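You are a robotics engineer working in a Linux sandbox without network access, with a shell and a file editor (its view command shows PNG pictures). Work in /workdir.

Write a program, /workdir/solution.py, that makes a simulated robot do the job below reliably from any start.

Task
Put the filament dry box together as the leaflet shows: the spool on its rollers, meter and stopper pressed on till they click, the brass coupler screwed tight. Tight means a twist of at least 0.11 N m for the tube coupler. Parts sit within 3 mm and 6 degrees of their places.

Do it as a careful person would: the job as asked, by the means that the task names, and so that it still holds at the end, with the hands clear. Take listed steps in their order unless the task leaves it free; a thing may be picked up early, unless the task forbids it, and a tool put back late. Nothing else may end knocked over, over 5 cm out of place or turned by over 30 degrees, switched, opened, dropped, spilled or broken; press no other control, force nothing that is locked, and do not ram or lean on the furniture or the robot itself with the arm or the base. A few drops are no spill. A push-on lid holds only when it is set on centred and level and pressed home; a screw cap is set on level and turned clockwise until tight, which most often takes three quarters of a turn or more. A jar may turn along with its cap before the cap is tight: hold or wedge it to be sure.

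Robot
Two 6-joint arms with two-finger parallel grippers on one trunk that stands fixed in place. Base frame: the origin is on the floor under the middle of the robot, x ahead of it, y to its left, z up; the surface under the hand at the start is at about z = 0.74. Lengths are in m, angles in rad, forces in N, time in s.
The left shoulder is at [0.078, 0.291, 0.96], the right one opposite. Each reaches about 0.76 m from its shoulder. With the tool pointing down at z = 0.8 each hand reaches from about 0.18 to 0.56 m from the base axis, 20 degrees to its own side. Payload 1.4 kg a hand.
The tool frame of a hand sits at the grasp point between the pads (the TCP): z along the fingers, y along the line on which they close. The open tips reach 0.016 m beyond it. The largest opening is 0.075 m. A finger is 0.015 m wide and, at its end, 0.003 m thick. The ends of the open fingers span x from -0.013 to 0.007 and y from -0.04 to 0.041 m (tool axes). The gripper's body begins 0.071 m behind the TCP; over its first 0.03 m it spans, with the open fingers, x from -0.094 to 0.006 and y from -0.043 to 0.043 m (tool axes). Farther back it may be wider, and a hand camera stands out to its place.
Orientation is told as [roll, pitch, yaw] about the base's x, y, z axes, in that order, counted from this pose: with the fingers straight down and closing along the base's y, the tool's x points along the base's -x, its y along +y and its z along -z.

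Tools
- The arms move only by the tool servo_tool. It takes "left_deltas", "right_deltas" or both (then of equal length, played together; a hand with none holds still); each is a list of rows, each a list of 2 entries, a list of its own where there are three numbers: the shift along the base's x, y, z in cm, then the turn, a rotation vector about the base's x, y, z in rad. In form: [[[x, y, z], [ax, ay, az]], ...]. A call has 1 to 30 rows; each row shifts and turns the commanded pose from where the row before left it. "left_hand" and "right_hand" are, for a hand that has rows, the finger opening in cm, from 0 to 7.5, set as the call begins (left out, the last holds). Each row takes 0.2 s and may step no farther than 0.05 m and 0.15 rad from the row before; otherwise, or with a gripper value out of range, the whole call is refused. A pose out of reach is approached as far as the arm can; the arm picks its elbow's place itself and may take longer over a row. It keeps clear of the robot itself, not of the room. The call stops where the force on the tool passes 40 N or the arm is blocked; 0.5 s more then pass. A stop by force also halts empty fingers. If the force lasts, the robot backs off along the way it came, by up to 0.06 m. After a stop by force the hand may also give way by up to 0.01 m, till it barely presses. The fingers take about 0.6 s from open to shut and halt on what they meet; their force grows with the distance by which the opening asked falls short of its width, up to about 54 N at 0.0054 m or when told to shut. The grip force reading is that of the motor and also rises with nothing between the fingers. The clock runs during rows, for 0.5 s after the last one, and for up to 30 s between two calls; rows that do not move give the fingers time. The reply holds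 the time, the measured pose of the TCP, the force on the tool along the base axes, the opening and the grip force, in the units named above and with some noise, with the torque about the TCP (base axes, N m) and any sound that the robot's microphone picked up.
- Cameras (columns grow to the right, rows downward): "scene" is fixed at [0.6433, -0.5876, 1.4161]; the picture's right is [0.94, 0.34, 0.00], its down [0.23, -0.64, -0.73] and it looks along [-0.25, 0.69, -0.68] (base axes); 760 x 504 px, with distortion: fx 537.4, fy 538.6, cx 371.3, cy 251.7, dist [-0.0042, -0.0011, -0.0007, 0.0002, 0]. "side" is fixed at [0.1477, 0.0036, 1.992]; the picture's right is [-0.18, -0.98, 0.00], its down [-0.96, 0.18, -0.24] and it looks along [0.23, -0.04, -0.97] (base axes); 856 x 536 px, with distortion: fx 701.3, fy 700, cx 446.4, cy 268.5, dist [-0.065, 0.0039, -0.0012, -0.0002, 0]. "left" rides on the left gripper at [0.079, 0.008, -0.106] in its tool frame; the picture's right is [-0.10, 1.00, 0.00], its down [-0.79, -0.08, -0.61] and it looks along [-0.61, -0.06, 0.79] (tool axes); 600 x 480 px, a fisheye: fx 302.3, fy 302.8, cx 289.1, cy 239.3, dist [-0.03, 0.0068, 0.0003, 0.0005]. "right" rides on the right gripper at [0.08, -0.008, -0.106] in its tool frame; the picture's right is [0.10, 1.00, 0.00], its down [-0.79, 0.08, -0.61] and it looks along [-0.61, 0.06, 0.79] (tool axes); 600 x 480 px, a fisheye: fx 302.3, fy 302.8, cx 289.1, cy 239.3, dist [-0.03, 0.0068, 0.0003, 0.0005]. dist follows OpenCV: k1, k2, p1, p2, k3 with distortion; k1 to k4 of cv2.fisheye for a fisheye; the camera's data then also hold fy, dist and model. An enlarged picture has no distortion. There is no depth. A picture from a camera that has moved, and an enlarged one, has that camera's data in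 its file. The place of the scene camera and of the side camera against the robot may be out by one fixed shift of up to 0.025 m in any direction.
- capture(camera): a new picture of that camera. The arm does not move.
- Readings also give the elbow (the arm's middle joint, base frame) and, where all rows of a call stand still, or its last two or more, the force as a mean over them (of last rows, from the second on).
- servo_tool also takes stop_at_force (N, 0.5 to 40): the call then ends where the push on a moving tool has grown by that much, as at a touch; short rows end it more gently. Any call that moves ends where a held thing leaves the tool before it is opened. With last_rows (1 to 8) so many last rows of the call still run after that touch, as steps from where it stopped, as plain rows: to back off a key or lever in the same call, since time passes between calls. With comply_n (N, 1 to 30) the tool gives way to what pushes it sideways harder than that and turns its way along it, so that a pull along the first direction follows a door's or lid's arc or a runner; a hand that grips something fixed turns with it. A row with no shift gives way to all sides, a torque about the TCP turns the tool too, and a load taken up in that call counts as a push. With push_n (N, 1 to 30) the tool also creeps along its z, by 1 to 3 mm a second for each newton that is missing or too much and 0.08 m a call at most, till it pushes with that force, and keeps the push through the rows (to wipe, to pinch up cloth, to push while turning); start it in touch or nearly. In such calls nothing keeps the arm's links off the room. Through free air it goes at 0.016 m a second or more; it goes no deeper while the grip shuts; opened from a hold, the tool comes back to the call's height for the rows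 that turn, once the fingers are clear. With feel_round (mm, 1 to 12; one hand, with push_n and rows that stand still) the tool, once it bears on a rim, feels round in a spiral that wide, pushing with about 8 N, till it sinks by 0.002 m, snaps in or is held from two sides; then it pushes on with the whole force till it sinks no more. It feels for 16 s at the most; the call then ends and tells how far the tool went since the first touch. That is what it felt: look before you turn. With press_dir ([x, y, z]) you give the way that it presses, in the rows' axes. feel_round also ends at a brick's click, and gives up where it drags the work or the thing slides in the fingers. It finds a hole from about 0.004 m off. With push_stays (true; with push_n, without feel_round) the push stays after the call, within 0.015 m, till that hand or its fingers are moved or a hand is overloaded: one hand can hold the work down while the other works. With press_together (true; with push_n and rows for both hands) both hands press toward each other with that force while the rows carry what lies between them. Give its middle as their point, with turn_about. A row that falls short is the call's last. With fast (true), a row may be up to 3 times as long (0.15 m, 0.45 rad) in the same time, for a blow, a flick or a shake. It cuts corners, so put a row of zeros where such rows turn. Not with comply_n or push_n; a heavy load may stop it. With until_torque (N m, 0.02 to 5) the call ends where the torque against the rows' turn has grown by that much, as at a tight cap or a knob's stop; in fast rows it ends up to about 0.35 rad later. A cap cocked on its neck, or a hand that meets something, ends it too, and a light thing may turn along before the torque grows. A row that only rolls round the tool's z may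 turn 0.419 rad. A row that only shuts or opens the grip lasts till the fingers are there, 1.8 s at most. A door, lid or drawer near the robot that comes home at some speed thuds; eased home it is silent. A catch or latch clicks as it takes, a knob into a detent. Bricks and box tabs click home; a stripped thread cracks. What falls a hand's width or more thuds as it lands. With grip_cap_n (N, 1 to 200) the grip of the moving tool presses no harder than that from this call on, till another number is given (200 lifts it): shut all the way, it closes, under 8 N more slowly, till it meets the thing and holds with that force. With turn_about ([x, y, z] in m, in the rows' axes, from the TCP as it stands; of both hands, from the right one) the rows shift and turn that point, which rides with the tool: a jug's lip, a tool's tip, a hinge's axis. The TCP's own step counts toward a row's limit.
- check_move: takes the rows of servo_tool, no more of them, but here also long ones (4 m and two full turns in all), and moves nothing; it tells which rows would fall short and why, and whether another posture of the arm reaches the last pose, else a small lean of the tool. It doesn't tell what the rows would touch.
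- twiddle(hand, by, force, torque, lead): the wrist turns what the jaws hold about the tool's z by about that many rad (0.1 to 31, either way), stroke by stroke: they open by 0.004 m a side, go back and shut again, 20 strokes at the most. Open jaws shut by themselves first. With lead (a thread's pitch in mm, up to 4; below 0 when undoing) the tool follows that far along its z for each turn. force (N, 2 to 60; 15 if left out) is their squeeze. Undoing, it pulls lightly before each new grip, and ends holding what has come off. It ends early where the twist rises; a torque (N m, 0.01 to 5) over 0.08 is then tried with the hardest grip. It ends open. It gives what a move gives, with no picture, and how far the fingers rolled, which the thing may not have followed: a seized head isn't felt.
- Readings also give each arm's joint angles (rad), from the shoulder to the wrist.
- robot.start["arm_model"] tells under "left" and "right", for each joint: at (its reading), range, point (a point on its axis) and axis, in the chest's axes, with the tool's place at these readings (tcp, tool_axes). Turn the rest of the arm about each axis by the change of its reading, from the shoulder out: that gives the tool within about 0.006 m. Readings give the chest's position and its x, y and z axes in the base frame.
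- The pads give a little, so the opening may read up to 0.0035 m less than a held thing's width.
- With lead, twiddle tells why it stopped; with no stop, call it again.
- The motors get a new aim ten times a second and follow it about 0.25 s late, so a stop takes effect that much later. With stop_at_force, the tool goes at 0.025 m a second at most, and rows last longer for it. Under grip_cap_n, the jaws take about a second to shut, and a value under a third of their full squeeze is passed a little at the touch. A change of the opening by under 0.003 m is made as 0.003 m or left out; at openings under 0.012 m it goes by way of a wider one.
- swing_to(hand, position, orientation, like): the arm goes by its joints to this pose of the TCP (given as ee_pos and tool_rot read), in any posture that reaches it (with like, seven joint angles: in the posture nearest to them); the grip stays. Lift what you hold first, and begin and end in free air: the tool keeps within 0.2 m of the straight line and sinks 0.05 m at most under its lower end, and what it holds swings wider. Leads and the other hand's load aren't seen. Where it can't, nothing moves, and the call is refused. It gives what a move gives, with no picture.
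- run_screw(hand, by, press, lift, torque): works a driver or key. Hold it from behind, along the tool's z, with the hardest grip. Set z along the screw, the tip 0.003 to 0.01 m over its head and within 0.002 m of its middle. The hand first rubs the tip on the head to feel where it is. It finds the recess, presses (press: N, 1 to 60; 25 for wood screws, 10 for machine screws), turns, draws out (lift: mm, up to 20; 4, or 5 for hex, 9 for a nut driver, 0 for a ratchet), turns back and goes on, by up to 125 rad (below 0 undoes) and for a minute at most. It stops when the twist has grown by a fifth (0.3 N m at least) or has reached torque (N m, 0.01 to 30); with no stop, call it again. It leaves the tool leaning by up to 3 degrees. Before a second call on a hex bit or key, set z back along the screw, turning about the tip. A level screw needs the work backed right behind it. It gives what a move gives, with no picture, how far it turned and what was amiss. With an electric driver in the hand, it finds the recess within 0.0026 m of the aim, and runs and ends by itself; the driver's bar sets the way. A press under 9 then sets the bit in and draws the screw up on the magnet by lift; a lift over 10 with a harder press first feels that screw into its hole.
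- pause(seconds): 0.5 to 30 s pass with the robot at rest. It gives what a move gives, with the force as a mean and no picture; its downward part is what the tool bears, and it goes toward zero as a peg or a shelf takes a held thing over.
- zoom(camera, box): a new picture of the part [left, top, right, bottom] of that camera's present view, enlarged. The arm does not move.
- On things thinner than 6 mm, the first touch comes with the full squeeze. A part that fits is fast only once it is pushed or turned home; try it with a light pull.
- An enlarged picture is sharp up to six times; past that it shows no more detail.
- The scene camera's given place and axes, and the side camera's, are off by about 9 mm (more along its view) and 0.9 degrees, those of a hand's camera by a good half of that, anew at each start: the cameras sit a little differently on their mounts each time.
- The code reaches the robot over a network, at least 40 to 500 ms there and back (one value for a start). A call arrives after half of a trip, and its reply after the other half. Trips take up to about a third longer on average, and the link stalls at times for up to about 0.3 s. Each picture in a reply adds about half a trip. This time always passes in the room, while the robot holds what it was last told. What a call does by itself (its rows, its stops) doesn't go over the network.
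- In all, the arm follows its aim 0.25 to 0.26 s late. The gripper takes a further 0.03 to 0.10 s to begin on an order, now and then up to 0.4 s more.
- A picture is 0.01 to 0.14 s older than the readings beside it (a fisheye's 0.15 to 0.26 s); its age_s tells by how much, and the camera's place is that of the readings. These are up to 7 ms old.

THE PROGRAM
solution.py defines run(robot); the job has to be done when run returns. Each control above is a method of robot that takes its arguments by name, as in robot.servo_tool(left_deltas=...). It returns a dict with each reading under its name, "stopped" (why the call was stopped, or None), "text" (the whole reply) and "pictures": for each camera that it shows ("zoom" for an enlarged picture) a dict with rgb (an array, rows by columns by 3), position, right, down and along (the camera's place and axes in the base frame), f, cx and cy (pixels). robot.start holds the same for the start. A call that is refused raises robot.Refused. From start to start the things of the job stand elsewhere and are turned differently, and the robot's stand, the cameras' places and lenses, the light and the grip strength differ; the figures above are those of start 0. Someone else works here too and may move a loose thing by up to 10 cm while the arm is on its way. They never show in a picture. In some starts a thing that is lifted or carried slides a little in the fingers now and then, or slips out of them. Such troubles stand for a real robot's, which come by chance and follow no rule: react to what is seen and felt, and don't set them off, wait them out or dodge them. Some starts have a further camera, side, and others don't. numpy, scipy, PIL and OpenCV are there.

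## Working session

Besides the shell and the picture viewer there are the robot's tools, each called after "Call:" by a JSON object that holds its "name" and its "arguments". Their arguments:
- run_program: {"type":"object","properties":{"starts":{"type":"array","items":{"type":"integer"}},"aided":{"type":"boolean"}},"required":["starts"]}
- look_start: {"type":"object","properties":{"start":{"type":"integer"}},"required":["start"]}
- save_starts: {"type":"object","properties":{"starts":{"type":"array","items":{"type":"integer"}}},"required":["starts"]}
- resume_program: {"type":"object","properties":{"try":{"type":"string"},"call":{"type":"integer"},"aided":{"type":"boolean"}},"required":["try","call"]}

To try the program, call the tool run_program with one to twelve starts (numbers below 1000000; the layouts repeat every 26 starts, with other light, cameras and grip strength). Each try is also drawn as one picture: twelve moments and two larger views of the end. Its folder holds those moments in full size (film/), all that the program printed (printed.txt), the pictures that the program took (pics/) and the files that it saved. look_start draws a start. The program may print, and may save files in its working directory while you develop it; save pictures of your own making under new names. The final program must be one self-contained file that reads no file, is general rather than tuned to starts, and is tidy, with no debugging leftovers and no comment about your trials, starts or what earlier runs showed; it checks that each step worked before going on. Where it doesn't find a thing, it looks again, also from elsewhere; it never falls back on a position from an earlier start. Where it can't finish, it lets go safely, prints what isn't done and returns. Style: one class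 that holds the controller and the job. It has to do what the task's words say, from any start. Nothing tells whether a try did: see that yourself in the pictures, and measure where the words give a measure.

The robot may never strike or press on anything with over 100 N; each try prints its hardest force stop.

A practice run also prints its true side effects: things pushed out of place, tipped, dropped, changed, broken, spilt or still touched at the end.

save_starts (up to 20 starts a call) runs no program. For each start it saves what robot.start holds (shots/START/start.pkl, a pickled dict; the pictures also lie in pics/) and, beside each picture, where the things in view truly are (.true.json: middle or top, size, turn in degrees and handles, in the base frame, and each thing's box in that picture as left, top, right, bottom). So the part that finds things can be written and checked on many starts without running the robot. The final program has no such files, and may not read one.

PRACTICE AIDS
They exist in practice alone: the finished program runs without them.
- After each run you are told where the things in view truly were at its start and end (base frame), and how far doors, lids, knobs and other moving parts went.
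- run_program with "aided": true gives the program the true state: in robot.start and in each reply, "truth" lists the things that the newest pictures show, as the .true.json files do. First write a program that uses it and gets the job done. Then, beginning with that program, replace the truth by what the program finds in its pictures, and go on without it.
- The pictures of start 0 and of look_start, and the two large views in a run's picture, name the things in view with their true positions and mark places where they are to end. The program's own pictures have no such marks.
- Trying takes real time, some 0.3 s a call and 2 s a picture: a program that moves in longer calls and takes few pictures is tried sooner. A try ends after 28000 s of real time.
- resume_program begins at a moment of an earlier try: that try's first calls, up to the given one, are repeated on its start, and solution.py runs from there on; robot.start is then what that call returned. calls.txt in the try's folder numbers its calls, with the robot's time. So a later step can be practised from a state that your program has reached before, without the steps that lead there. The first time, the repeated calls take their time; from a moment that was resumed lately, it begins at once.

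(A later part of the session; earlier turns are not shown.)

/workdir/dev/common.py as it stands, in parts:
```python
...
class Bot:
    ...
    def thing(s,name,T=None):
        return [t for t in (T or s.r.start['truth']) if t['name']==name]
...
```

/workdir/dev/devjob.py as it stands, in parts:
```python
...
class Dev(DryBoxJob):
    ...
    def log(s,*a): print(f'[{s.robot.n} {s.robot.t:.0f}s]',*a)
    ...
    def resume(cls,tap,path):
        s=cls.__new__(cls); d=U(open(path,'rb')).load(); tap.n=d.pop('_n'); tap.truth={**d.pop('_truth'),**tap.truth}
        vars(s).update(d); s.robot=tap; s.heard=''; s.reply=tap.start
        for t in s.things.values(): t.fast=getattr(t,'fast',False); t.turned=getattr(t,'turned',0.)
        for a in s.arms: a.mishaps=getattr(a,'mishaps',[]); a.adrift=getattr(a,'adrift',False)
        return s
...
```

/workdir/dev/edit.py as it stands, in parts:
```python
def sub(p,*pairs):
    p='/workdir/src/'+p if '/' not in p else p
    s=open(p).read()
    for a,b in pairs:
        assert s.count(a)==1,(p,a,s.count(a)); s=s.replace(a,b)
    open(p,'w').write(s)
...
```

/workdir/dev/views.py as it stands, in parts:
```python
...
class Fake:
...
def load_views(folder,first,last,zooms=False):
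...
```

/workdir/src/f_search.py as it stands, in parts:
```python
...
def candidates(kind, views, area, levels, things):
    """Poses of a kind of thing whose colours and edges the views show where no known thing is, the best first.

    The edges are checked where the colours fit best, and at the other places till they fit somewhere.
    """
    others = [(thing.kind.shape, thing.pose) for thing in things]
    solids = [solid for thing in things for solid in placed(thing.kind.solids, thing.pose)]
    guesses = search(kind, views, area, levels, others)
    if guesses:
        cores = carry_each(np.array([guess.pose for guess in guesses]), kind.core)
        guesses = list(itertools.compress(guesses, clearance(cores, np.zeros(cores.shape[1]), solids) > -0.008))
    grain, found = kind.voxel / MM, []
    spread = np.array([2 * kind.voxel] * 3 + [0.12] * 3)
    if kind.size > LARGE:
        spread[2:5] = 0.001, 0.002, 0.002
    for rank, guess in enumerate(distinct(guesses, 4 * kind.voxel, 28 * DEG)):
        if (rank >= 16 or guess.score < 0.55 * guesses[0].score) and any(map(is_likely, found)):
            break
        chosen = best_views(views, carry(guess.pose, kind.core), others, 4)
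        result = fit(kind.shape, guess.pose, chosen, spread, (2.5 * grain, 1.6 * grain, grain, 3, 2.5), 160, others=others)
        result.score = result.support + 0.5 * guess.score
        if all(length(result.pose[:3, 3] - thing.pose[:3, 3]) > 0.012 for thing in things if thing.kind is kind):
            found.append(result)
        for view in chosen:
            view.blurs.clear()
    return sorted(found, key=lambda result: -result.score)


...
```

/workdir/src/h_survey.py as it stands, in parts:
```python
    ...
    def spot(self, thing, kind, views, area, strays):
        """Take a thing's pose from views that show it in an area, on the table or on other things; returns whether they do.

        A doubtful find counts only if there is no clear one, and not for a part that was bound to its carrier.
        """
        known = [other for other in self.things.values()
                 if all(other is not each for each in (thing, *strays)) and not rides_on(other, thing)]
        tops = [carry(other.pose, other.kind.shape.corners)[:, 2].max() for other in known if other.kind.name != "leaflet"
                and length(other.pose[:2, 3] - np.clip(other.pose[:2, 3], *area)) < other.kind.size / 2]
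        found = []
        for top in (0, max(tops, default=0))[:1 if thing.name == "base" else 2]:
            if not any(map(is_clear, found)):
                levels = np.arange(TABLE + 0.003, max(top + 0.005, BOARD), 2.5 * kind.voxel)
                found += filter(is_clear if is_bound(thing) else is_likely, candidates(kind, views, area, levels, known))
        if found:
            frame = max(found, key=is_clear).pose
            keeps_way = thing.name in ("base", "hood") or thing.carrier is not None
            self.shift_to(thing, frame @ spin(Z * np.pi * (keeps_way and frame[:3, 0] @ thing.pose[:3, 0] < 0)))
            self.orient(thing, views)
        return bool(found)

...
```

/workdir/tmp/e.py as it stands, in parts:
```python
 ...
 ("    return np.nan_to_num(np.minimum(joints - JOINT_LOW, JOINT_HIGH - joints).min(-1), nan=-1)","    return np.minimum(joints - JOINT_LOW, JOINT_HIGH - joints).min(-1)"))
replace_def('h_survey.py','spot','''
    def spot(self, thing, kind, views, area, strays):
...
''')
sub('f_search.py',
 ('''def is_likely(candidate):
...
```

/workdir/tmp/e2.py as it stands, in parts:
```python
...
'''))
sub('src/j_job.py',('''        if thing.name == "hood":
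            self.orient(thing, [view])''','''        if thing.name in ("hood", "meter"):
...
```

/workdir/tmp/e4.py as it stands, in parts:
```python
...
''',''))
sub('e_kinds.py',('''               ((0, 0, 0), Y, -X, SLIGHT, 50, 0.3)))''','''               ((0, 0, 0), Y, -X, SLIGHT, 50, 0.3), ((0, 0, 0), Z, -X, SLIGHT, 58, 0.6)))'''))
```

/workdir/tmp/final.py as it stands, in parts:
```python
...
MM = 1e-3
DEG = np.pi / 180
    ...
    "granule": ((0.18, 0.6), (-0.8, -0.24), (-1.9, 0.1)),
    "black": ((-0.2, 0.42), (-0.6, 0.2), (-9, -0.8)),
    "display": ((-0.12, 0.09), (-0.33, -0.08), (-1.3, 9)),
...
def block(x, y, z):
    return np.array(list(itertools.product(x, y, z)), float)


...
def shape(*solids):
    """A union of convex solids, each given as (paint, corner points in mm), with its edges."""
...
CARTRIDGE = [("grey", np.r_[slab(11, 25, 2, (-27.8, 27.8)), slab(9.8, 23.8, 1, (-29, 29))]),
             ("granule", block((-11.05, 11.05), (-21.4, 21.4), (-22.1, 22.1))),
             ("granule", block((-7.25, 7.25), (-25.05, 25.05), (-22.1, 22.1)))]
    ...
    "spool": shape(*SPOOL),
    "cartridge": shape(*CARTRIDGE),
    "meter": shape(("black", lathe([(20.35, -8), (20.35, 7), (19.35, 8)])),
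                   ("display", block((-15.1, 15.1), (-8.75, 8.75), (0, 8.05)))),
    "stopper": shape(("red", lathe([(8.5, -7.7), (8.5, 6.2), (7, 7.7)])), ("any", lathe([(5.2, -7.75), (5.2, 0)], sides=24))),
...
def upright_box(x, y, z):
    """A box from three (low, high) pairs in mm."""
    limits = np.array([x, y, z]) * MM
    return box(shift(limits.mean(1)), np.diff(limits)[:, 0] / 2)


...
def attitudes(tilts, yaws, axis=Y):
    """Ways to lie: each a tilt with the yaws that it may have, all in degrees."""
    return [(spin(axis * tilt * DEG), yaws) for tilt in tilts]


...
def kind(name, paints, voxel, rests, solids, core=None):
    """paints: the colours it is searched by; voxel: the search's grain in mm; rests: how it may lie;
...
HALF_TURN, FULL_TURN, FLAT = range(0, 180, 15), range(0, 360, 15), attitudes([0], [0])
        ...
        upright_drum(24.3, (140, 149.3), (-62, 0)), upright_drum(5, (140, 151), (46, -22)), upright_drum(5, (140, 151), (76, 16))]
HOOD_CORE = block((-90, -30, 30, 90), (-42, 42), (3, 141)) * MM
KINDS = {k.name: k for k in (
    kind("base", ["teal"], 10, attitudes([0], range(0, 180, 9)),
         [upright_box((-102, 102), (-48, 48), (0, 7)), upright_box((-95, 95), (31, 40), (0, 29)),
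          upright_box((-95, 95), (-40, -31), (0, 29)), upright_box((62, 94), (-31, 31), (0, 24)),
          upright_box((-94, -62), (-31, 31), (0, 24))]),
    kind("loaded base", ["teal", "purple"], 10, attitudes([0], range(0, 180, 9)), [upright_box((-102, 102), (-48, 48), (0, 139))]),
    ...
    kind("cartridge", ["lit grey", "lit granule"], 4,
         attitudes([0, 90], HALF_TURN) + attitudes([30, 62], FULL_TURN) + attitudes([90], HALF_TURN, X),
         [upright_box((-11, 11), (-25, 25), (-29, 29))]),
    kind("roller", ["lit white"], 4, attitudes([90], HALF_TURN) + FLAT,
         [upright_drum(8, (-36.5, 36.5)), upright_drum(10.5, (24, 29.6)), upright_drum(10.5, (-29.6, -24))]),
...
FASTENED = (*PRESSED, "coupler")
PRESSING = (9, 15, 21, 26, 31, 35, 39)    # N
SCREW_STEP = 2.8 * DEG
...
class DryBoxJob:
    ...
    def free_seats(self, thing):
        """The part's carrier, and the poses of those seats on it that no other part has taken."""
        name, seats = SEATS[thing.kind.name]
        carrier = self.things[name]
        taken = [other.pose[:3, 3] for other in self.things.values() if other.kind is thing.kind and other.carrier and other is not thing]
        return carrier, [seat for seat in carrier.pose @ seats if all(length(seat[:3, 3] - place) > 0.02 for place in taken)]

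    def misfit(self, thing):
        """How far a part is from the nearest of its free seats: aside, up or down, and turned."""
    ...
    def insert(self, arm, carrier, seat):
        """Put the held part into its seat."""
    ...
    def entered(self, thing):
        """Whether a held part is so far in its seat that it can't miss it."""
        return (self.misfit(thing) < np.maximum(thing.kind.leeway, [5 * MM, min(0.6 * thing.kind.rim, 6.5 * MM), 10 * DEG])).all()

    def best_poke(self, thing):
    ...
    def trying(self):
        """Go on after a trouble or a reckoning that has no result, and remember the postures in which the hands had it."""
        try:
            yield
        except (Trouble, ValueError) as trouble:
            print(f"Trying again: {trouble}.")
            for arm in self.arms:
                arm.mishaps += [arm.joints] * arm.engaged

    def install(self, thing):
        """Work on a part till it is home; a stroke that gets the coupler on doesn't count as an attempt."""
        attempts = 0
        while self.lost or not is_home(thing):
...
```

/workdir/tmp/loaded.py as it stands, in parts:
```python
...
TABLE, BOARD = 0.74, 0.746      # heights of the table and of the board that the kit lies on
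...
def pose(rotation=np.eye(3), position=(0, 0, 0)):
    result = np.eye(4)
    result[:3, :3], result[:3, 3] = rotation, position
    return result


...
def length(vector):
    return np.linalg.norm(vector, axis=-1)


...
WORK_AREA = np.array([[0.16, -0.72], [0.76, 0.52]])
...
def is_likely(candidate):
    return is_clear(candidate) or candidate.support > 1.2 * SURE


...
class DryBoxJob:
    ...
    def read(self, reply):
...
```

```bash
cd /workdir; cat src/d_arms.py
```

```text
# ---------------------------------------------------------------- kinematics

# Joint axes and their offsets from the joint before: swivel, shoulder, elbow, wrist pitch, wrist side, roll.
LINKS = ((Z, (0, 0, 0)), (Y, (0.02, 0, 0)), (Y, (0, 0, 0.264)), (Y, (-0.06, 0, 0.245)), (-X, (0, 0, 0.074)), (Z, (0, 0, 0)))
TOOL_OFFSET = np.array([0.044, 0, 0.1663])
UPPER_ARM, FOREARM, ELBOW_CRANK = 0.264, np.hypot(0.245, 0.06), np.arctan2(0.06, 0.245)
JOINT_LOW = np.array([-2.2, -1.0, ELBOW_CRANK + 0.25, -1.535, -1.535, -2.059])
JOINT_HIGH = np.array([2.2, 2.05, 2.9, 1.535, 1.535, 2.059])
FRICTION_LAG = np.array([8, 22, 14, 13, 16, 14]) * 1e-3      # how far a joint trails its command
STIFFNESS = np.array([80, 80, 80, 12, 10, 10])               # N m per rad
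BACKLASH = np.array([3.3, 0, 0, 0, 2.1, 1.5]) * 1e-3
# Expected size of an arm's errors: joint zeros, sag, the foot's pose, the tool's pose.
ERROR_SPREAD = np.repeat([0.03, 0.04, 0.007, 0.012, 0.002, 0.005], [6, 4, 3, 3, 3, 3])


def link_frames(joints):
    """Frames of the six links and of the tool, relative to the arm's foot; joints may be a stack."""
    frames = [np.eye(4)]
    for k, (axis, offset) in enumerate(LINKS):
        frames.append(frames[-1] @ shift(offset) @ spins(axis, joints[..., k]))
    return frames[1:] + [frames[-1] @ shift(TOOL_OFFSET)]


def solve_joints(tool):
    """Joint angles for tool poses relative to the arm's foot; out of reach, the elbow comes out beyond its limits."""
    x, z = tool[..., :3, 0], tool[..., :3, 2]
    wrist = tool[..., :3, 3] - TOOL_OFFSET[0] * x - TOOL_OFFSET[2] * z
    swivel = np.arctan2(wrist[..., 1], wrist[..., 0])
    level = np.swapaxes(spins(Z, swivel)[..., :3, :3], -1, -2)
    x, z, wrist = (np.moveaxis((level @ v[..., None])[..., 0], -1, 0) for v in (x, z, wrist))
    pitch, side = np.arctan2(z[0], z[2]) % (2 * np.pi), np.arcsin(np.clip(z[1], -1, 1))
    out = wrist[0] - LINKS[1][1][0] - LINKS[4][1][2] * np.sin(pitch)
    up = wrist[2] - LINKS[4][1][2] * np.cos(pitch)
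    cosine = (out ** 2 + up ** 2 - UPPER_ARM ** 2 - FOREARM ** 2) / (2 * UPPER_ARM * FOREARM)
    bend = np.arccos(np.clip(cosine, -1, 1))
    shoulder = np.arctan2(out, up) - np.arctan2(FOREARM * np.sin(bend), UPPER_ARM + FOREARM * np.cos(bend))
    roll = np.arctan2(x[1] * np.cos(side) - (x[0] * np.sin(pitch) + x[2] * np.cos(pitch)) * np.sin(side),
                      x[0] * np.cos(pitch) - x[2] * np.sin(pitch))
    elbow = bend + ELBOW_CRANK
    return np.stack([swivel, shoulder, elbow, pitch - shoulder - elbow, side, roll], -1)


def gravity_levers(joints):
    """How far the arm reaches out from the shoulder, from the elbow and from the wrist."""
    slopes = np.cumsum(joints[..., 1:4], -1) - [0, ELBOW_CRANK, 0]
    return np.cumsum((np.sin(slopes) * [UPPER_ARM, FOREARM, 0.14])[..., ::-1], -1)[..., ::-1]


def joint_errors(errors, joints):
    """How far the links stand from their readings: zero offsets, and sag in proportion to gravity's lever."""
    sideways = -0.07 * np.sin(joints[..., 4:5]) * np.cos(joints[..., 1:4].sum(-1, keepdims=True))
    still = np.zeros_like(sideways)
    return errors[:6] + np.concatenate([still, errors[6:9] * gravity_levers(joints), -errors[9] * sideways, still], -1)


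def friction_lag(arm, joints):
    """How far the joints trail their command the way that they last moved; the shoulder the more, the more it bears."""
    shares, lever = arm.sense.copy(), gravity_levers(joints)[0]
    shares[1] = shares[1] * (0.17 + 2.4 * lever) + 0.08 - 0.63 * lever
    return shares * arm.play


def true_frames(arm, joints, errors=None):
    """Where the links and the tool of an arm really are, by its calibration."""
    errors = arm.errors if errors is None else errors
    frames = [nudged(arm.foot, errors[10:16]) @ f for f in link_frames(joints + joint_errors(errors, joints))]
    return frames[:-1] + [frames[-1] @ nudged(np.eye(4), errors[16:])]


def true_tool(arm, joints=None):
    return true_frames(arm, arm.joints if joints is None else joints)[-1]


def joints_for(arm, tool):
    """The joint angles at which the tool really has the given poses."""
    ideal = solve_joints(inverse(nudged(arm.foot, arm.errors[10:16])) @ tool @ inverse(nudged(np.eye(4), arm.errors[16:])))
    return ideal - joint_errors(arm.errors, ideal - arm.errors[:6])


def joint_room(joints):
    """Distance from the nearest joint limit, negative where a pose is out of reach."""
    return np.minimum(joints - JOINT_LOW, JOINT_HIGH - joints).min(-1)


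def tool_slopes(arm, joints, point):
    """Motion of a point that rides with the tool, and the tool's turn, per joint angle."""
    frames = true_frames(arm, joints)
    axes = [frame[:3, :3] @ axis for frame, (axis, _) in zip(frames, LINKS)]
    return np.array([np.r_[np.cross(axis, point - frame[:3, 3]), axis] for frame, axis in zip(frames, axes)]).T


def calibrate(arms, sightings, landmark):
    """Errors of the arms, and the pose of a landmark, that best explain how the hand cameras saw it."""
    size = len(ERROR_SPREAD)
    state = np.concatenate([arm.errors for arm in arms] + [np.zeros(6)])
    level = between(landmark, standing([*landmark[:2, 3], BOARD], heading(landmark)))
    expected = np.r_[np.zeros(size * len(arms)), level]
    spread = np.concatenate([ERROR_SPREAD] * len(arms) + [[1, 1, 0.003, 0.012, 0.012, 1]])

    def gaps(values):
        place, result = nudged(landmark, values[-6:]), np.zeros((len(sightings), 6))
        for k, arm in enumerate(arms):
            own = [i for i, s in enumerate(sightings) if s.arm is arm]
            if own:
                tools = true_frames(arm, np.array([sightings[i].joints for i in own]), values[k * size:(k + 1) * size])[-1]
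                seen = tools @ arm.mount @ np.array([sightings[i].from_camera for i in own])
                result[own] = np.c_[seen[:, :3, 3] - place[:3, 3], turn_of(seen @ inverse(place))]
        return result / np.repeat([0.0009, 0.004], 3)

    for _ in range(4):
        now = gaps(state)
        weight = np.repeat(1 / (1 + (now ** 2).sum(1) / (4 * np.median((now ** 2).sum(1)) + 12)), 6)
        slopes = np.stack([(gaps(state + 1e-6 * e) - now).ravel() for e in np.eye(len(state))], 1) / 1e-6
        state = state - np.linalg.solve(slopes.T @ (slopes * weight[:, None]) + np.diag(spread ** -2),
                                        slopes.T @ (now.ravel() * weight) + (state - expected) / spread ** 2)
    return [state[k * size:(k + 1) * size] for k in range(len(arms))], nudged(landmark, state[-6:])


# ---------------------------------------------------------------- clearance

FAR = 0.03              # clearances beyond this are not told apart
BODY_MARGIN = 0.009     # what the robot keeps between an arm and its body
FOREARM_BALLS = np.array([(-0.06, 0, 0.1), (-0.06, 0, 0.17), (-0.06, 0, 0.245)])
WRIST_BALLS = np.array([(0, 0, 0.04), (-0.06, 0, 0.074)])


def box(frame, half_sizes):
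    return Record(frame=frame, half=np.array(half_sizes, float), round=False)


def drum(frame, radius, half_height):
    return Record(frame=frame, half=np.array([radius, radius, half_height], float), round=True)


def upright_box(x, y, z):
    """A box from three (low, high) pairs in mm."""
    limits = np.array([x, y, z]) * MM
    return box(shift(limits.mean(1)), np.diff(limits)[:, 0] / 2)


def upright_drum(radius, z, centre=(0, 0)):
    return drum(shift(np.array([*centre, np.mean(z)]) * MM), radius * MM, (z[1] - z[0]) / 2 * MM)


# The robot's stand, its mast, and the feet of the arms with their plates.
BODY = [upright_box((-100, 160), (-420, 420), (790, 855)), upright_drum(45, (850, 1600), (-30, 0)),
        *[upright_drum(65, (850, 1050), (60, y)) for y in (-300, 300)],
        *[upright_box((-100, 80), (y - 105, y + 105), (850, 878)) for y in (-300, 300)]]


def placed(solids, frame):
    return [Record(frame=frame @ solid.frame, half=solid.half, round=solid.round) for solid in solids]


def distance_to(solid, points):
    """Signed distance from points to a box or drum."""
    local = carry(inverse(solid.frame), points)
    if solid.round:
        beyond = np.stack([length(local[..., :2]), np.abs(local[..., 2])], -1) - solid.half[1:]
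    else:
        beyond = np.abs(local) - solid.half
    return length(np.maximum(beyond, 0)) + np.minimum(beyond.max(-1), 0)


def clearance(balls, radii, solids):
    """For each set of balls (sets, balls, 3), the least gap to the solids."""
    gaps = np.full(balls.shape[:2], FAR)
    x, y, z = (np.ascontiguousarray(balls[..., k]) for k in range(3))
    for solid in solids:
        centre, extent = solid.frame[:3, 3], np.abs(solid.frame[:3, :3]) @ solid.half + FAR
        near = np.nonzero((np.abs(z - centre[2]) < extent[2] + radii) & (np.abs(x - centre[0]) < extent[0] + radii)
                          & (np.abs(y - centre[1]) < extent[1] + radii))
        gaps[near] = np.minimum(gaps[near], distance_to(solid, balls[near]) - radii[near[1]])
    return gaps.min(1)


def in_sight(eyes, points, solids):
    """Whether the lines from eyes to points pass the solids' bounding boxes."""
    free = np.ones(np.broadcast(eyes, points).shape[:-1], bool)
    for solid in solids:
        start, end = carry(inverse(solid.frame), eyes), carry(inverse(solid.frame), points)
        planes = np.array([(side * solid.half - start) / (end - start + 1e-9) for side in (-1, 1)])
        free &= np.maximum(planes.min(0).max(-1), 0) > np.minimum(planes.max(0).min(-1), 1)
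    return free


def hand_balls(opening):
    """Balls (x, y, z, radius) in the tool frame that fill the hand; the farther from the tips, the more padded."""
    balls = [(90, 0, -132, 30)] + [(x, 0, -122, 14) for x in (0, 20, 40, 60)] + [(-44, 0, z, 38) for z in (-105, -135, -165)]
    balls += [(x, y, -76, 18) for x in (-84, -57, -31, -4) for y in (-40, -13, 13, 40)]
    for z, back, thickness, count in ((14.5, -5.5, 3, 3), (9, -10, 4, 4), (2, -17, 5, 4), (-6, -24, 7, 4), (-16, -34, 10, 4),
                                      (-28, -53, 15, 4), (-40, -78, 21, 5), (-55, -97, 29, 5)):
        radius = thickness / 2
        balls += [(x, side * (opening / 2 / MM + radius), z, radius + max(0, -z) / 20)
                  for x in np.linspace(back + radius, 6.5 - radius, count) for side in (-1, 1)]
    return np.array(balls) * MM


def arm_clearance(arm, joints, balls, solids):
    """Least gap between the solids and an arm whose tool carries the given balls, for a stack of joint angles.

    The robot keeps clear of its own body and of the other arm's shoulder by its readings, so that is allowed for as well.
    """
    def gaps(errors, solids):
        frames = true_frames(arm, joints, errors)
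        centres = np.concatenate([carry_each(frames[-1], balls[:, :3]), carry_each(frames[2], FOREARM_BALLS),
                                  carry_each(frames[3], WRIST_BALLS)], 1)
        return clearance(centres, np.r_[balls[:, 3], [0.05] * 5], solids)

    shoulder = upright_drum(92, (850, 1100), (60, -300 * arm.side))
    return np.minimum(gaps(arm.errors, solids), gaps(0 * arm.errors, [*BODY, shoulder]) - BODY_MARGIN)


def strides(start, end, size):
    """Evenly spaced joint angles from just after start to end, no joint moving by more than size at a time."""
    count = max(1, int(np.ceil(np.abs(end - start).max() / size)))
    return start + (end - start) * (np.arange(1, count + 1) / count)[:, None]
```

```bash
cd /workdir; python3 - <<'EOF'
import sys; sys.path.insert(0,'dev')
from edit import *
sub('b_fit.py',('''    "black": (''','''    "gleam": ((0.04, 0.6), (-0.8, -0.06), (-1.9, 9)),      # granule, also behind a window that mirrors the light
    "black": ('''))
sub('c_models.py',('''    "cartridge": shape(*CARTRIDGE),
''','''    "cartridge": shape(*CARTRIDGE),
    "glaring cartridge": shape(CARTRIDGE[0], *[("gleam", points) for _, points in CARTRIDGE[1:]]),
'''))
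sub('e_kinds.py',('''HOOD_CORE = block((-90, -30, 30, 90), (-42, 42), (3, 141)) * MM
''','''HOOD_CORE = block((-90, -30, 30, 90), (-42, 42), (3, 141)) * MM
CASE = [upright_box((-11, 11), (-25, 25), (-29, 29))]
'''),
('''         attitudes([0, 90], HALF_TURN) + attitudes([30, 62], FULL_TURN) + attitudes([90], HALF_TURN, X),
         [upright_box((-11, 11), (-25, 25), (-29, 29))]),
''','''         attitudes([0, 90], HALF_TURN) + attitudes([30, 62], FULL_TURN) + attitudes([90], HALF_TURN, X), CASE),
    kind("glaring cartridge", ["lit grey"], 4, attitudes([90], HALF_TURN) + attitudes([62], FULL_TURN), CASE),
'''),
('''PRESSING = (''','''LEDGES = {"roller": 6.5 * MM, "hood": 6.5 * MM}      # lower than this over their seats, the base's walls can't catch them
PRESSING = ('''))
sub('f_search.py',('''for thing in things if thing.kind is kind):''','''for thing in things if kind.name.endswith(thing.kind.name)):'''))
sub('h_survey.py',('''        found = []
        for top in (0, max(tops, default=0))[:1 if thing.name == "base" else 2]:
''','''        guises, found = [kind] + [KINDS["glaring cartridge"]] * (kind.name == "cartridge"), []
        for top, guise in itertools.product((0, max(tops, default=0))[:1 if thing.name == "base" else 2], guises):
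'''),
('''candidates(kind, views, area, levels, known))''','''candidates(guise, views, area, levels, known))'''))
sub('j_job.py',('''        return (self.misfit(thing) < np.maximum(thing.kind.leeway, [5 * MM, min(0.6 * thing.kind.rim, 6.5 * MM), 10 * DEG])).all()
''','''        depth = LEDGES.get(thing.kind.name, 0.6 * thing.kind.rim)
        return (self.misfit(thing) < np.maximum(thing.kind.leeway, [5 * MM, depth, 10 * DEG])).all()
'''),
('''        """Go on after a trouble or a reckoning that has no result, and remember the postures in which the hands had it."""
''','''        """Go on after a trouble or a reckoning that has no result, and remember the postures in which the hands had it.

        A bump with a part in the hand may have shifted the thing that it was being brought to.
        """
'''),
('''                arm.mishaps += [arm.joints] * arm.engaged

    def install''','''                arm.mishaps += [arm.joints] * arm.engaged
                if type(trouble) is Bump and arm.held is not None:
                    self.lost.append(self.free_seats(arm.held)[0])

    def install'''))
EOF
sh dev/build.sh; diff bak/final_050.py tmp/final.py; cat bak/sol_dev.py; sed -n 1,60p dev/harness.py
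```

```text
2350 lines, widest 140
151a152
>     "gleam": ((0.04, 0.6), (-0.8, -0.06), (-1.9, 9)),      # granule, also behind a window that mirrors the light
449a451
>     "glaring cartridge": shape(CARTRIDGE[0], *[("gleam", points) for _, points in CARTRIDGE[1:]]),
722a725
> CASE = [upright_box((-11, 11), (-25, 25), (-29, 29))]
745,746c748,749
<          attitudes([0, 90], HALF_TURN) + attitudes([30, 62], FULL_TURN) + attitudes([90], HALF_TURN, X),
<          [upright_box((-11, 11), (-25, 25), (-29, 29))]),
---
>          attitudes([0, 90], HALF_TURN) + attitudes([30, 62], FULL_TURN) + attitudes([90], HALF_TURN, X), CASE),
>     kind("glaring cartridge", ["lit grey"], 4, attitudes([90], HALF_TURN) + attitudes([62], FULL_TURN), CASE),
861a865
> LEDGES = {"roller": 6.5 * MM, "hood": 6.5 * MM}      # lower than this over their seats, the base's walls can't catch them
1041c1045
<         if all(length(result.pose[:3, 3] - thing.pose[:3, 3]) > 0.012 for thing in things if thing.kind is kind):
---
>         if all(length(result.pose[:3, 3] - thing.pose[:3, 3]) > 0.012 for thing in things if kind.name.endswith(thing.kind.name)):
1679,1680c1683,1684
<         found = []
<         for top in (0, max(tops, default=0))[:1 if thing.name == "base" else 2]:
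---
>         guises, found = [kind] + [KINDS["glaring cartridge"]] * (kind.name == "cartridge"), []
>         for top, guise in itertools.product((0, max(tops, default=0))[:1 if thing.name == "base" else 2], guises):
1683c1687
<                 found += filter(is_clear if is_bound(thing) else is_likely, candidates(kind, views, area, levels, known))
---
>                 found += filter(is_clear if is_bound(thing) else is_likely, candidates(guise, views, area, levels, known))
2148c2152,2153
<         return (self.misfit(thing) < np.maximum(thing.kind.leeway, [5 * MM, min(0.6 * thing.kind.rim, 6.5 * MM), 10 * DEG])).all()
---
>         depth = LEDGES.get(thing.kind.name, 0.6 * thing.kind.rim)
>         return (self.misfit(thing) < np.maximum(thing.kind.leeway, [5 * MM, depth, 10 * DEG])).all()
2269c2274,2277
<         """Go on after a trouble or a reckoning that has no result, and remember the postures in which the hands had it."""
---
>         """Go on after a trouble or a reckoning that has no result, and remember the postures in which the hands had it.
> 
>         A bump with a part in the hand may have shifted the thing that it was being brought to.
>         """
2275a2284,2285
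>                 if type(trouble) is Bump and arm.held is not None:
>                     self.lost.append(self.free_seats(arm.held)[0])
import sys; sys.path.insert(0,'/workdir/dev')
from devjob import *
class X(Dev):
    def survey(s):
        super().survey(); s.save("survey")
    @contextlib.contextmanager
    def trying(s):
        with super().trying():
            try: yield
            except ValueError: traceback.print_exc(file=sys.stdout); raise
def run(robot):
    sys.stdout=open('log.txt','w',buffering=1)
    job=X(Tap(robot))
    try: job.run()
    except Exception: traceback.print_exc(file=sys.stdout)
    finally: job.robot.save(); job.save('end'); print('CPU',time.process_time(),'RSS',__import__('resource').getrusage(0).ru_maxrss//1024)
"""dev harness: loads src/*.py, records replies, replays them"""
import sys,os,glob,pickle,time,traceback,shutil
os.environ.setdefault('OPENBLAS_NUM_THREADS','1')
sys.path.insert(0,'/workdir/dev')
SRC=os.environ.get('SRC','/workdir/src')
SOURCE=''.join(open(f).read() for f in sorted(glob.glob(SRC+'/[a-y]*.py')))
def load(text,name):
    open(name,'w').write(text); exec(compile(text,name,'exec'),globals())
load(SOURCE,os.path.abspath('loaded.py') if '/runs/' in os.getcwd() else '/workdir/tmp/loaded.py')
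cv2.setNumThreads(1)
np.set_printoptions(suppress=True,precision=1,linewidth=170)
NAMES={'roller base':'base','clear hood':'hood','sample spool':'spool','spool roller':'roller','desiccant cartridge':'cartridge','humidity meter':'meter','outlet stopper':'stopper','tube coupler':'coupler','dry box leaflet':'leaflet','shirt basket':'basket'}
class Tap:
    """wraps the robot; keeps replies (without pixels) and the newest truth"""
    def __init__(s,robot):
        s.r=robot; s.start=robot.start; s.Refused=robot.Refused; s.log=[]; s.truth={}; s.n=0; s.t=0; s.note(robot.start)
    def note(s,r):
        s.t=r.get('t',s.t); new={}
        for t in r.get('truth') or []:
            if t['name'] in NAMES: new.setdefault(NAMES[t['name']],[]).append(t)
        for k,v in new.items():
            if k in('roller','cartridge') and len(v)<2:
                v=v+sorted(s.truth.get(k,[]),key=lambda t:-length(np.subtract(t['centre'],v[0]['centre'])))[:1]
            s.truth[k]=v
    def __getattr__(s,name):
        def f(**k):
            s.n+=1
            try: r=getattr(s.r,name)(**k)
            except s.Refused as e: s.log.append((name,k,str(e))); raise
            c=dict(r)
            if 'pictures' in c: c['pictures']={a:{x:y for x,y in p.items() if x!='rgb'} for a,p in c['pictures'].items()}
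            s.log.append((name,k,c)); s.note(r); return r
        return f
    def save(s): pickle.dump(dict(start=dict(s.start),log=s.log),open('tape.pkl','wb'))
class Done(BaseException): pass
class Replay:
    class Refused(Exception): pass
    def __init__(s,folder,stop=10**9):
        d=pickle.load(open(folder+'/tape.pkl','rb')); s.start=d['start']; s.log=d['log']; s.i=0; s.folder=folder; s.stop=stop
        s.files=[f for f in sorted(glob.glob(folder+'/pics/*.png'),key=lambda f:int(os.path.basename(f).split('_')[0])) if not os.path.basename(f).startswith('000_')]
        s.files=s.files[-sum(len(r.get('pictures') or {}) for _,_,r in s.log if not isinstance(r,str)):]
    def __getattr__(s,name):
        def f(**k):
            if s.i>=min(len(s.log),s.stop): raise Done('end of tape')
            n,kk,r=s.log[s.i]; s.i+=1
            if n!=name: raise Done(f'diverged at {s.i}: {name} vs {n}')
            if isinstance(r,str): raise s.Refused(r)
            r=dict(r)
            if r.get('pictures'): r['pictures']={a:{**p,'rgb':cv2.imread(s.files.pop(0))[...,::-1].copy()} for a,p in r['pictures'].items()}
            return r
        return f
def centre_of(thing,frame=None):
    frame=thing.pose if frame is None else frame
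    return carry(frame,thing.kind.shape.centre)
def overlay(view,items,k=1,crop=False):
    im=np.clip(view.rgb.astype(np.float32)*170/np.exp(view.tone[1]),0,255).astype(np.uint8)
    im=cv2.resize(im,None,fx=k,fy=k,interpolation=cv2.INTER_CUBIC); allp=[]
    for n,(model,frame) in enumerate(items):
        pixel=length(carry(frame,model.centre)-view.pose[:3,3])/view.lens['f']
        e=visible_edges(model,frame,view,max(.3*MM,pixel*.5),int(np.clip(length(model.high-model.low)/pixel*k*1.2,60,900)),[it for j,it in enumerate(items) if j!=n])
```

```bash
cd /workdir; nproc; cat > tmp/gl3.py <<'EOF'
import sys,time,re,glob,os; sys.path.insert(0,'/workdir/dev')
from views import *
import multiprocessing as mp
np.set_printoptions(precision=3,suppress=True)
def cases():
    out=[]
    for f in sorted(glob.glob('runs/0[45]*/log.txt')):
        d=os.path.dirname(f)
        if not os.path.exists(d+'/state_survey.pkl') or not os.path.exists(d+'/state_end.pkl'): continue
        L=open(f,errors='ignore').read().split('\n'); k=0
        for i,l in enumerate(L):
            m=re.match(r'\[(\d+) .*FIND cartridge \d \[\s*([-\d.]+)\s+([-\d.]+)',l)
            if m and k<2:
                nx=[re.match(r'\[(\d+) ',x) for x in L[i+1:]]; nx=[int(x.group(1)) for x in nx if x]
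                if nx and nx[0]>int(m.group(1)): out.append((d,int(m.group(1)),nx[0],float(m.group(2))*MM,float(m.group(3))*MM)); k+=1
    return out
def one(c):
    d,a,b,x,y=c
    try:
        job,V=load_views(d,a+1,b)
        early=Dev.resume(Fake(),d+'/state_survey.pkl')
        known=[t for n,t in early.things.items() if 'cart' not in n and 'roller' not in n]
        T=np.array([t['centre'] for v in V for t in (v.truth or []) if 'cartridge' in t['name']]).reshape(-1,3)
        res=[]
        for views,rad in ((V[:4],.14),(V[:8],.24),(V[:18],1))[:1+(len(V)>4)+(len(V)>8)]:
            area=np.clip([np.array([x,y])-rad,np.array([x,y])+rad],*WORK_AREA)
            F=candidates(KINDS['glaring cartridge'],views,area,np.arange(TABLE+.003,BOARD,.01),known)
            F2=candidates(KINDS['glaring cartridge'],views,area,np.arange(TABLE+.003,.89,.01),known)
            def fmt(F):
                good=[f for f in F if len(T) and length(T-f.pose[:3,3]).min()<.022]; bad=[f for f in F if not any(f is g for g in good)]
                g=max(good,key=lambda f:f.score,default=None); b=max(bad,key=lambda f:max(f.support/.264,f.score/.55),default=None)
                s=lambda f:'-' if f is None else f'{f.support:.2f}/{f.score:.2f}'+('!' if is_likely(f) else '')
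                return f'true {s(g)} false {s(b)}'+(str(b.pose[:3,3]) if b is not None and is_likely(b) else '')
            res.append(f'[{len(views)}v {fmt(F)} | high {fmt(F2)}]')
        return f'{d[5:]} {a} '+' '.join(res)
    except Exception as e: return f'{d} {a} ERR {e!r}'
if __name__=='__main__':
    C=cases(); print(len(C),flush=True)
    with mp.Pool(2) as p:
        for r in p.imap(one,C): print(r,flush=True)
EOF
timeout 560 python3 tmp/gl3.py 2>&1 | cut -c1-330
```

```text
2
46
041_start0 196 [4v true 0.16/0.36 false 0.10/0.27 | high true 0.19/0.37 false 0.16/0.37]
041_start0 264 [4v true 0.40/0.64! false 0.20/0.39 | high true 0.40/0.64! false 0.22/0.46]
041_start14 159 [4v true 0.39/0.69! false 0.11/0.36 | high true 0.39/0.69! false 0.15/0.41]
041_start14 272 [4v true 0.28/0.50! false 0.14/0.33 | high true 0.28/0.50! false 0.10/0.32] [8v true 0.28/0.53! false 0.14/0.33 | high true 0.28/0.53! false 0.10/0.37] [18v true 0.25/0.47 false 0.09/0.33 | high true 0.25/0.47 false 0.15/0.40]
041_start18 167 [4v true 0.26/0.48 false 0.14/0.44 | high true 0.32/0.56! false 0.14/0.44]
041_start18 223 [4v true 0.47/0.81! false 0.15/0.43 | high true 0.47/0.81! false 0.15/0.43]
041_start23 160 [4v true 0.25/0.57! false - | high true 0.25/0.57! false 0.05/0.27]
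041_start24 189 [4v true 0.11/0.40 false 0.19/0.39 | high true 0.11/0.40 false 0.19/0.39]
041_start24 250 [4v true 0.24/0.51 false 0.16/0.43 | high true 0.24/0.51 false 0.18/0.44]
041_start3 269 [4v true 0.18/0.48 false 0.25/0.39 | high true 0.18/0.48 false 0.21/0.40]
041_start3 334 [4v true 0.27/0.44! false 0.15/0.43 | high true 0.35/0.59! false 0.21/0.47] [8v true 0.35/0.55! false 0.14/0.40 | high true 0.40/0.68! false 0.16/0.44] [18v true 0.36/0.55! false 0.11/0.38 | high true 0.35/0.63! false 0.12/0.41]
041_start5 185 [4v true 0.20/0.47 false 0.21/0.39 | high true 0.20/0.47 false 0.24/0.46]
041_start5 254 [4v true 0.07/0.21 false 0.11/0.29 | high true 0.20/0.46 false 0.13/0.35] [8v true 0.20/0.41 false 0.14/0.35 | high true 0.22/0.50 false 0.14/0.39] [18v true 0.17/0.42 false 0.17/0.40 | high true 0.13/0.43 false 0.16/0.42]
041_start9 160 [4v true 0.09/0.26 false 0.16/0.35 | high true 0.08/0.25 false 0.16/0.35] [8v true 0.06/0.25 false 0.10/0.34 | high true 0.09/0.34 false 0.11/0.36] [18v true 0.08/0.29 false 0.09/0.32 | high true 0.10/0.35 false 0.09/0.35]
041_start9 217 [4v true 0.08/0.32 false 0.16/0.30 | high true 0.08/0.32 false 0.13/0.32] [8v true 0.07/0.28 false 0.08/0.33 | high true 0.14/0.37 false 0.08/0.33]
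042_start1 221 [4v true 0.35/0.60! false 0.13/0.41 | high true 0.35/0.63! false 0.13/0.41]
042_start1 300 [4v true 0.49/0.61! false 0.17/0.34 | high true - false 0.17/0.34]
042_start10 164 [4v true 0.14/0.42 false 0.13/0.43 | high true 0.14/0.42 false 0.13/0.43]
042_start10 231 [4v true 0.30/0.68! false - | high true 0.30/0.68! false -]
042_start12 176 [4v true 0.34/0.53! false 0.22/0.51 | high true 0.34/0.53! false 0.22/0.51]
042_start12 251 [4v true 0.09/0.37 false 0.17/0.46 | high true 0.09/0.37 false 0.17/0.46]
042_start15 226 [4v true 0.33/0.67! false 0.13/0.34 | high true 0.33/0.67! false 0.13/0.34]
042_start15 349 [4v true 0.40/0.70! false 0.18/0.34 | high true 0.40/0.70! false 0.17/0.34]
042_start17 237 [4v true - false 0.25/0.37 | high true 0.50/0.77! false 0.27/0.50![ 0.413 -0.344  0.857]]
042_start17 317 [4v true - false 0.12/0.36 | high true 0.16/0.37 false 0.11/0.38]
042_start19 157 [4v true 0.09/0.19 false 0.13/0.32 | high true 0.24/0.40 false 0.13/0.32]
042_start19 249 [4v true 0.06/0.14 false 0.25/0.36 | high true 0.25/0.37 false 0.20/0.45]
042_start2 196 [4v true 0.37/0.74! false 0.13/0.36 | high true 0.37/0.74! false 0.13/0.36]
042_start2 296 [4v true 0.35/0.69! false 0.14/0.42 | high true 0.35/0.69! false 0.14/0.42]
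042_start4 196 [4v true 0.07/0.33 false 0.09/0.37 | high true 0.19/0.46 false 0.15/0.39]
042_start4 232 [4v true 0.07/0.32 false 0.17/0.44 | high true 0.20/0.32 false 0.17/0.45]
042_start6 149 [4v true 0.05/0.23 false 0.11/0.37 | high true 0.24/0.50 false 0.20/0.43]
042_start6 214 [0v true - false - | high true - false -]
042_start7 184 [0v true - false - | high true - false -]
042_start7 260 [4v true 0.22/0.30 false 0.17/0.27 | high true 0.11/0.31 false 0.18/0.45]
049_start140 200 [4v true 0.11/0.35 false 0.23/0.40 | high true 0.23/0.49 false 0.24/0.54]
049_start142 259 [4v true 0.08/0.35 false 0.18/0.48 | high true 0.08/0.35 false 0.18/0.48]
049_start145 149 [4v true 0.09/0.37 false 0.07/0.34 | high true 0.09/0.37 false 0.13/0.40]
049_start145 246 [4v true 0.14/0.46 false 0.13/0.43 | high true 0.14/0.46 false 0.31/0.50![0.436 0.046 0.79 ]]
049_start147 257 [4v true 0.18/0.48 false 0.27/0.39![ 0.345 -0.358  0.769] | high true 0.20/0.49 false 0.25/0.47]
049_start149 248 [4v true 0.09/0.32 false 0.10/0.33 | high true 0.12/0.33 false 0.10/0.33]
049_start151 155 [4v true 0.17/0.45 false 0.12/0.40 | high true 0.35/0.56! false 0.20/0.40]
049_start151 207 [4v true 0.13/0.43 false 0.11/0.39 | high true 0.15/0.46 false 0.22/0.50]
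051_start164 199 [4v true 0.19/0.46 false 0.13/0.30 | high true 0.19/0.46 false 0.18/0.44]
051_start167 188 [4v true 0.34/0.54! false 0.14/0.33 | high true 0.34/0.54! false 0.16/0.41] [8v true 0.29/0.53! false 0.05/0.32 | high true 0.29/0.53! false 0.13/0.39] [18v true 0.30/0.53! false 0.08/0.36 | high true 0.30/0.53! false 0.13/0.40]
051_start167 229 [4v true 0.32/0.57! false 0.11/0.41 | high true 0.32/0.57! false 0.11/0.41] [8v true 0.28/0.56! false 0.10/0.40 | high true 0.28/0.56! false 0.10/0.40] [18v true 0.32/0.54! false 0.10/0.38 | high true 0.32/0.54! false 0.10/0.38]
```

```bash
cd /workdir; cp tmp/final.py bak/final_052.py; rm -rf bak/src_052; cp -r src bak/src_052; cp bak/sol_dev.py solution.py
```

```text
(no output)
```

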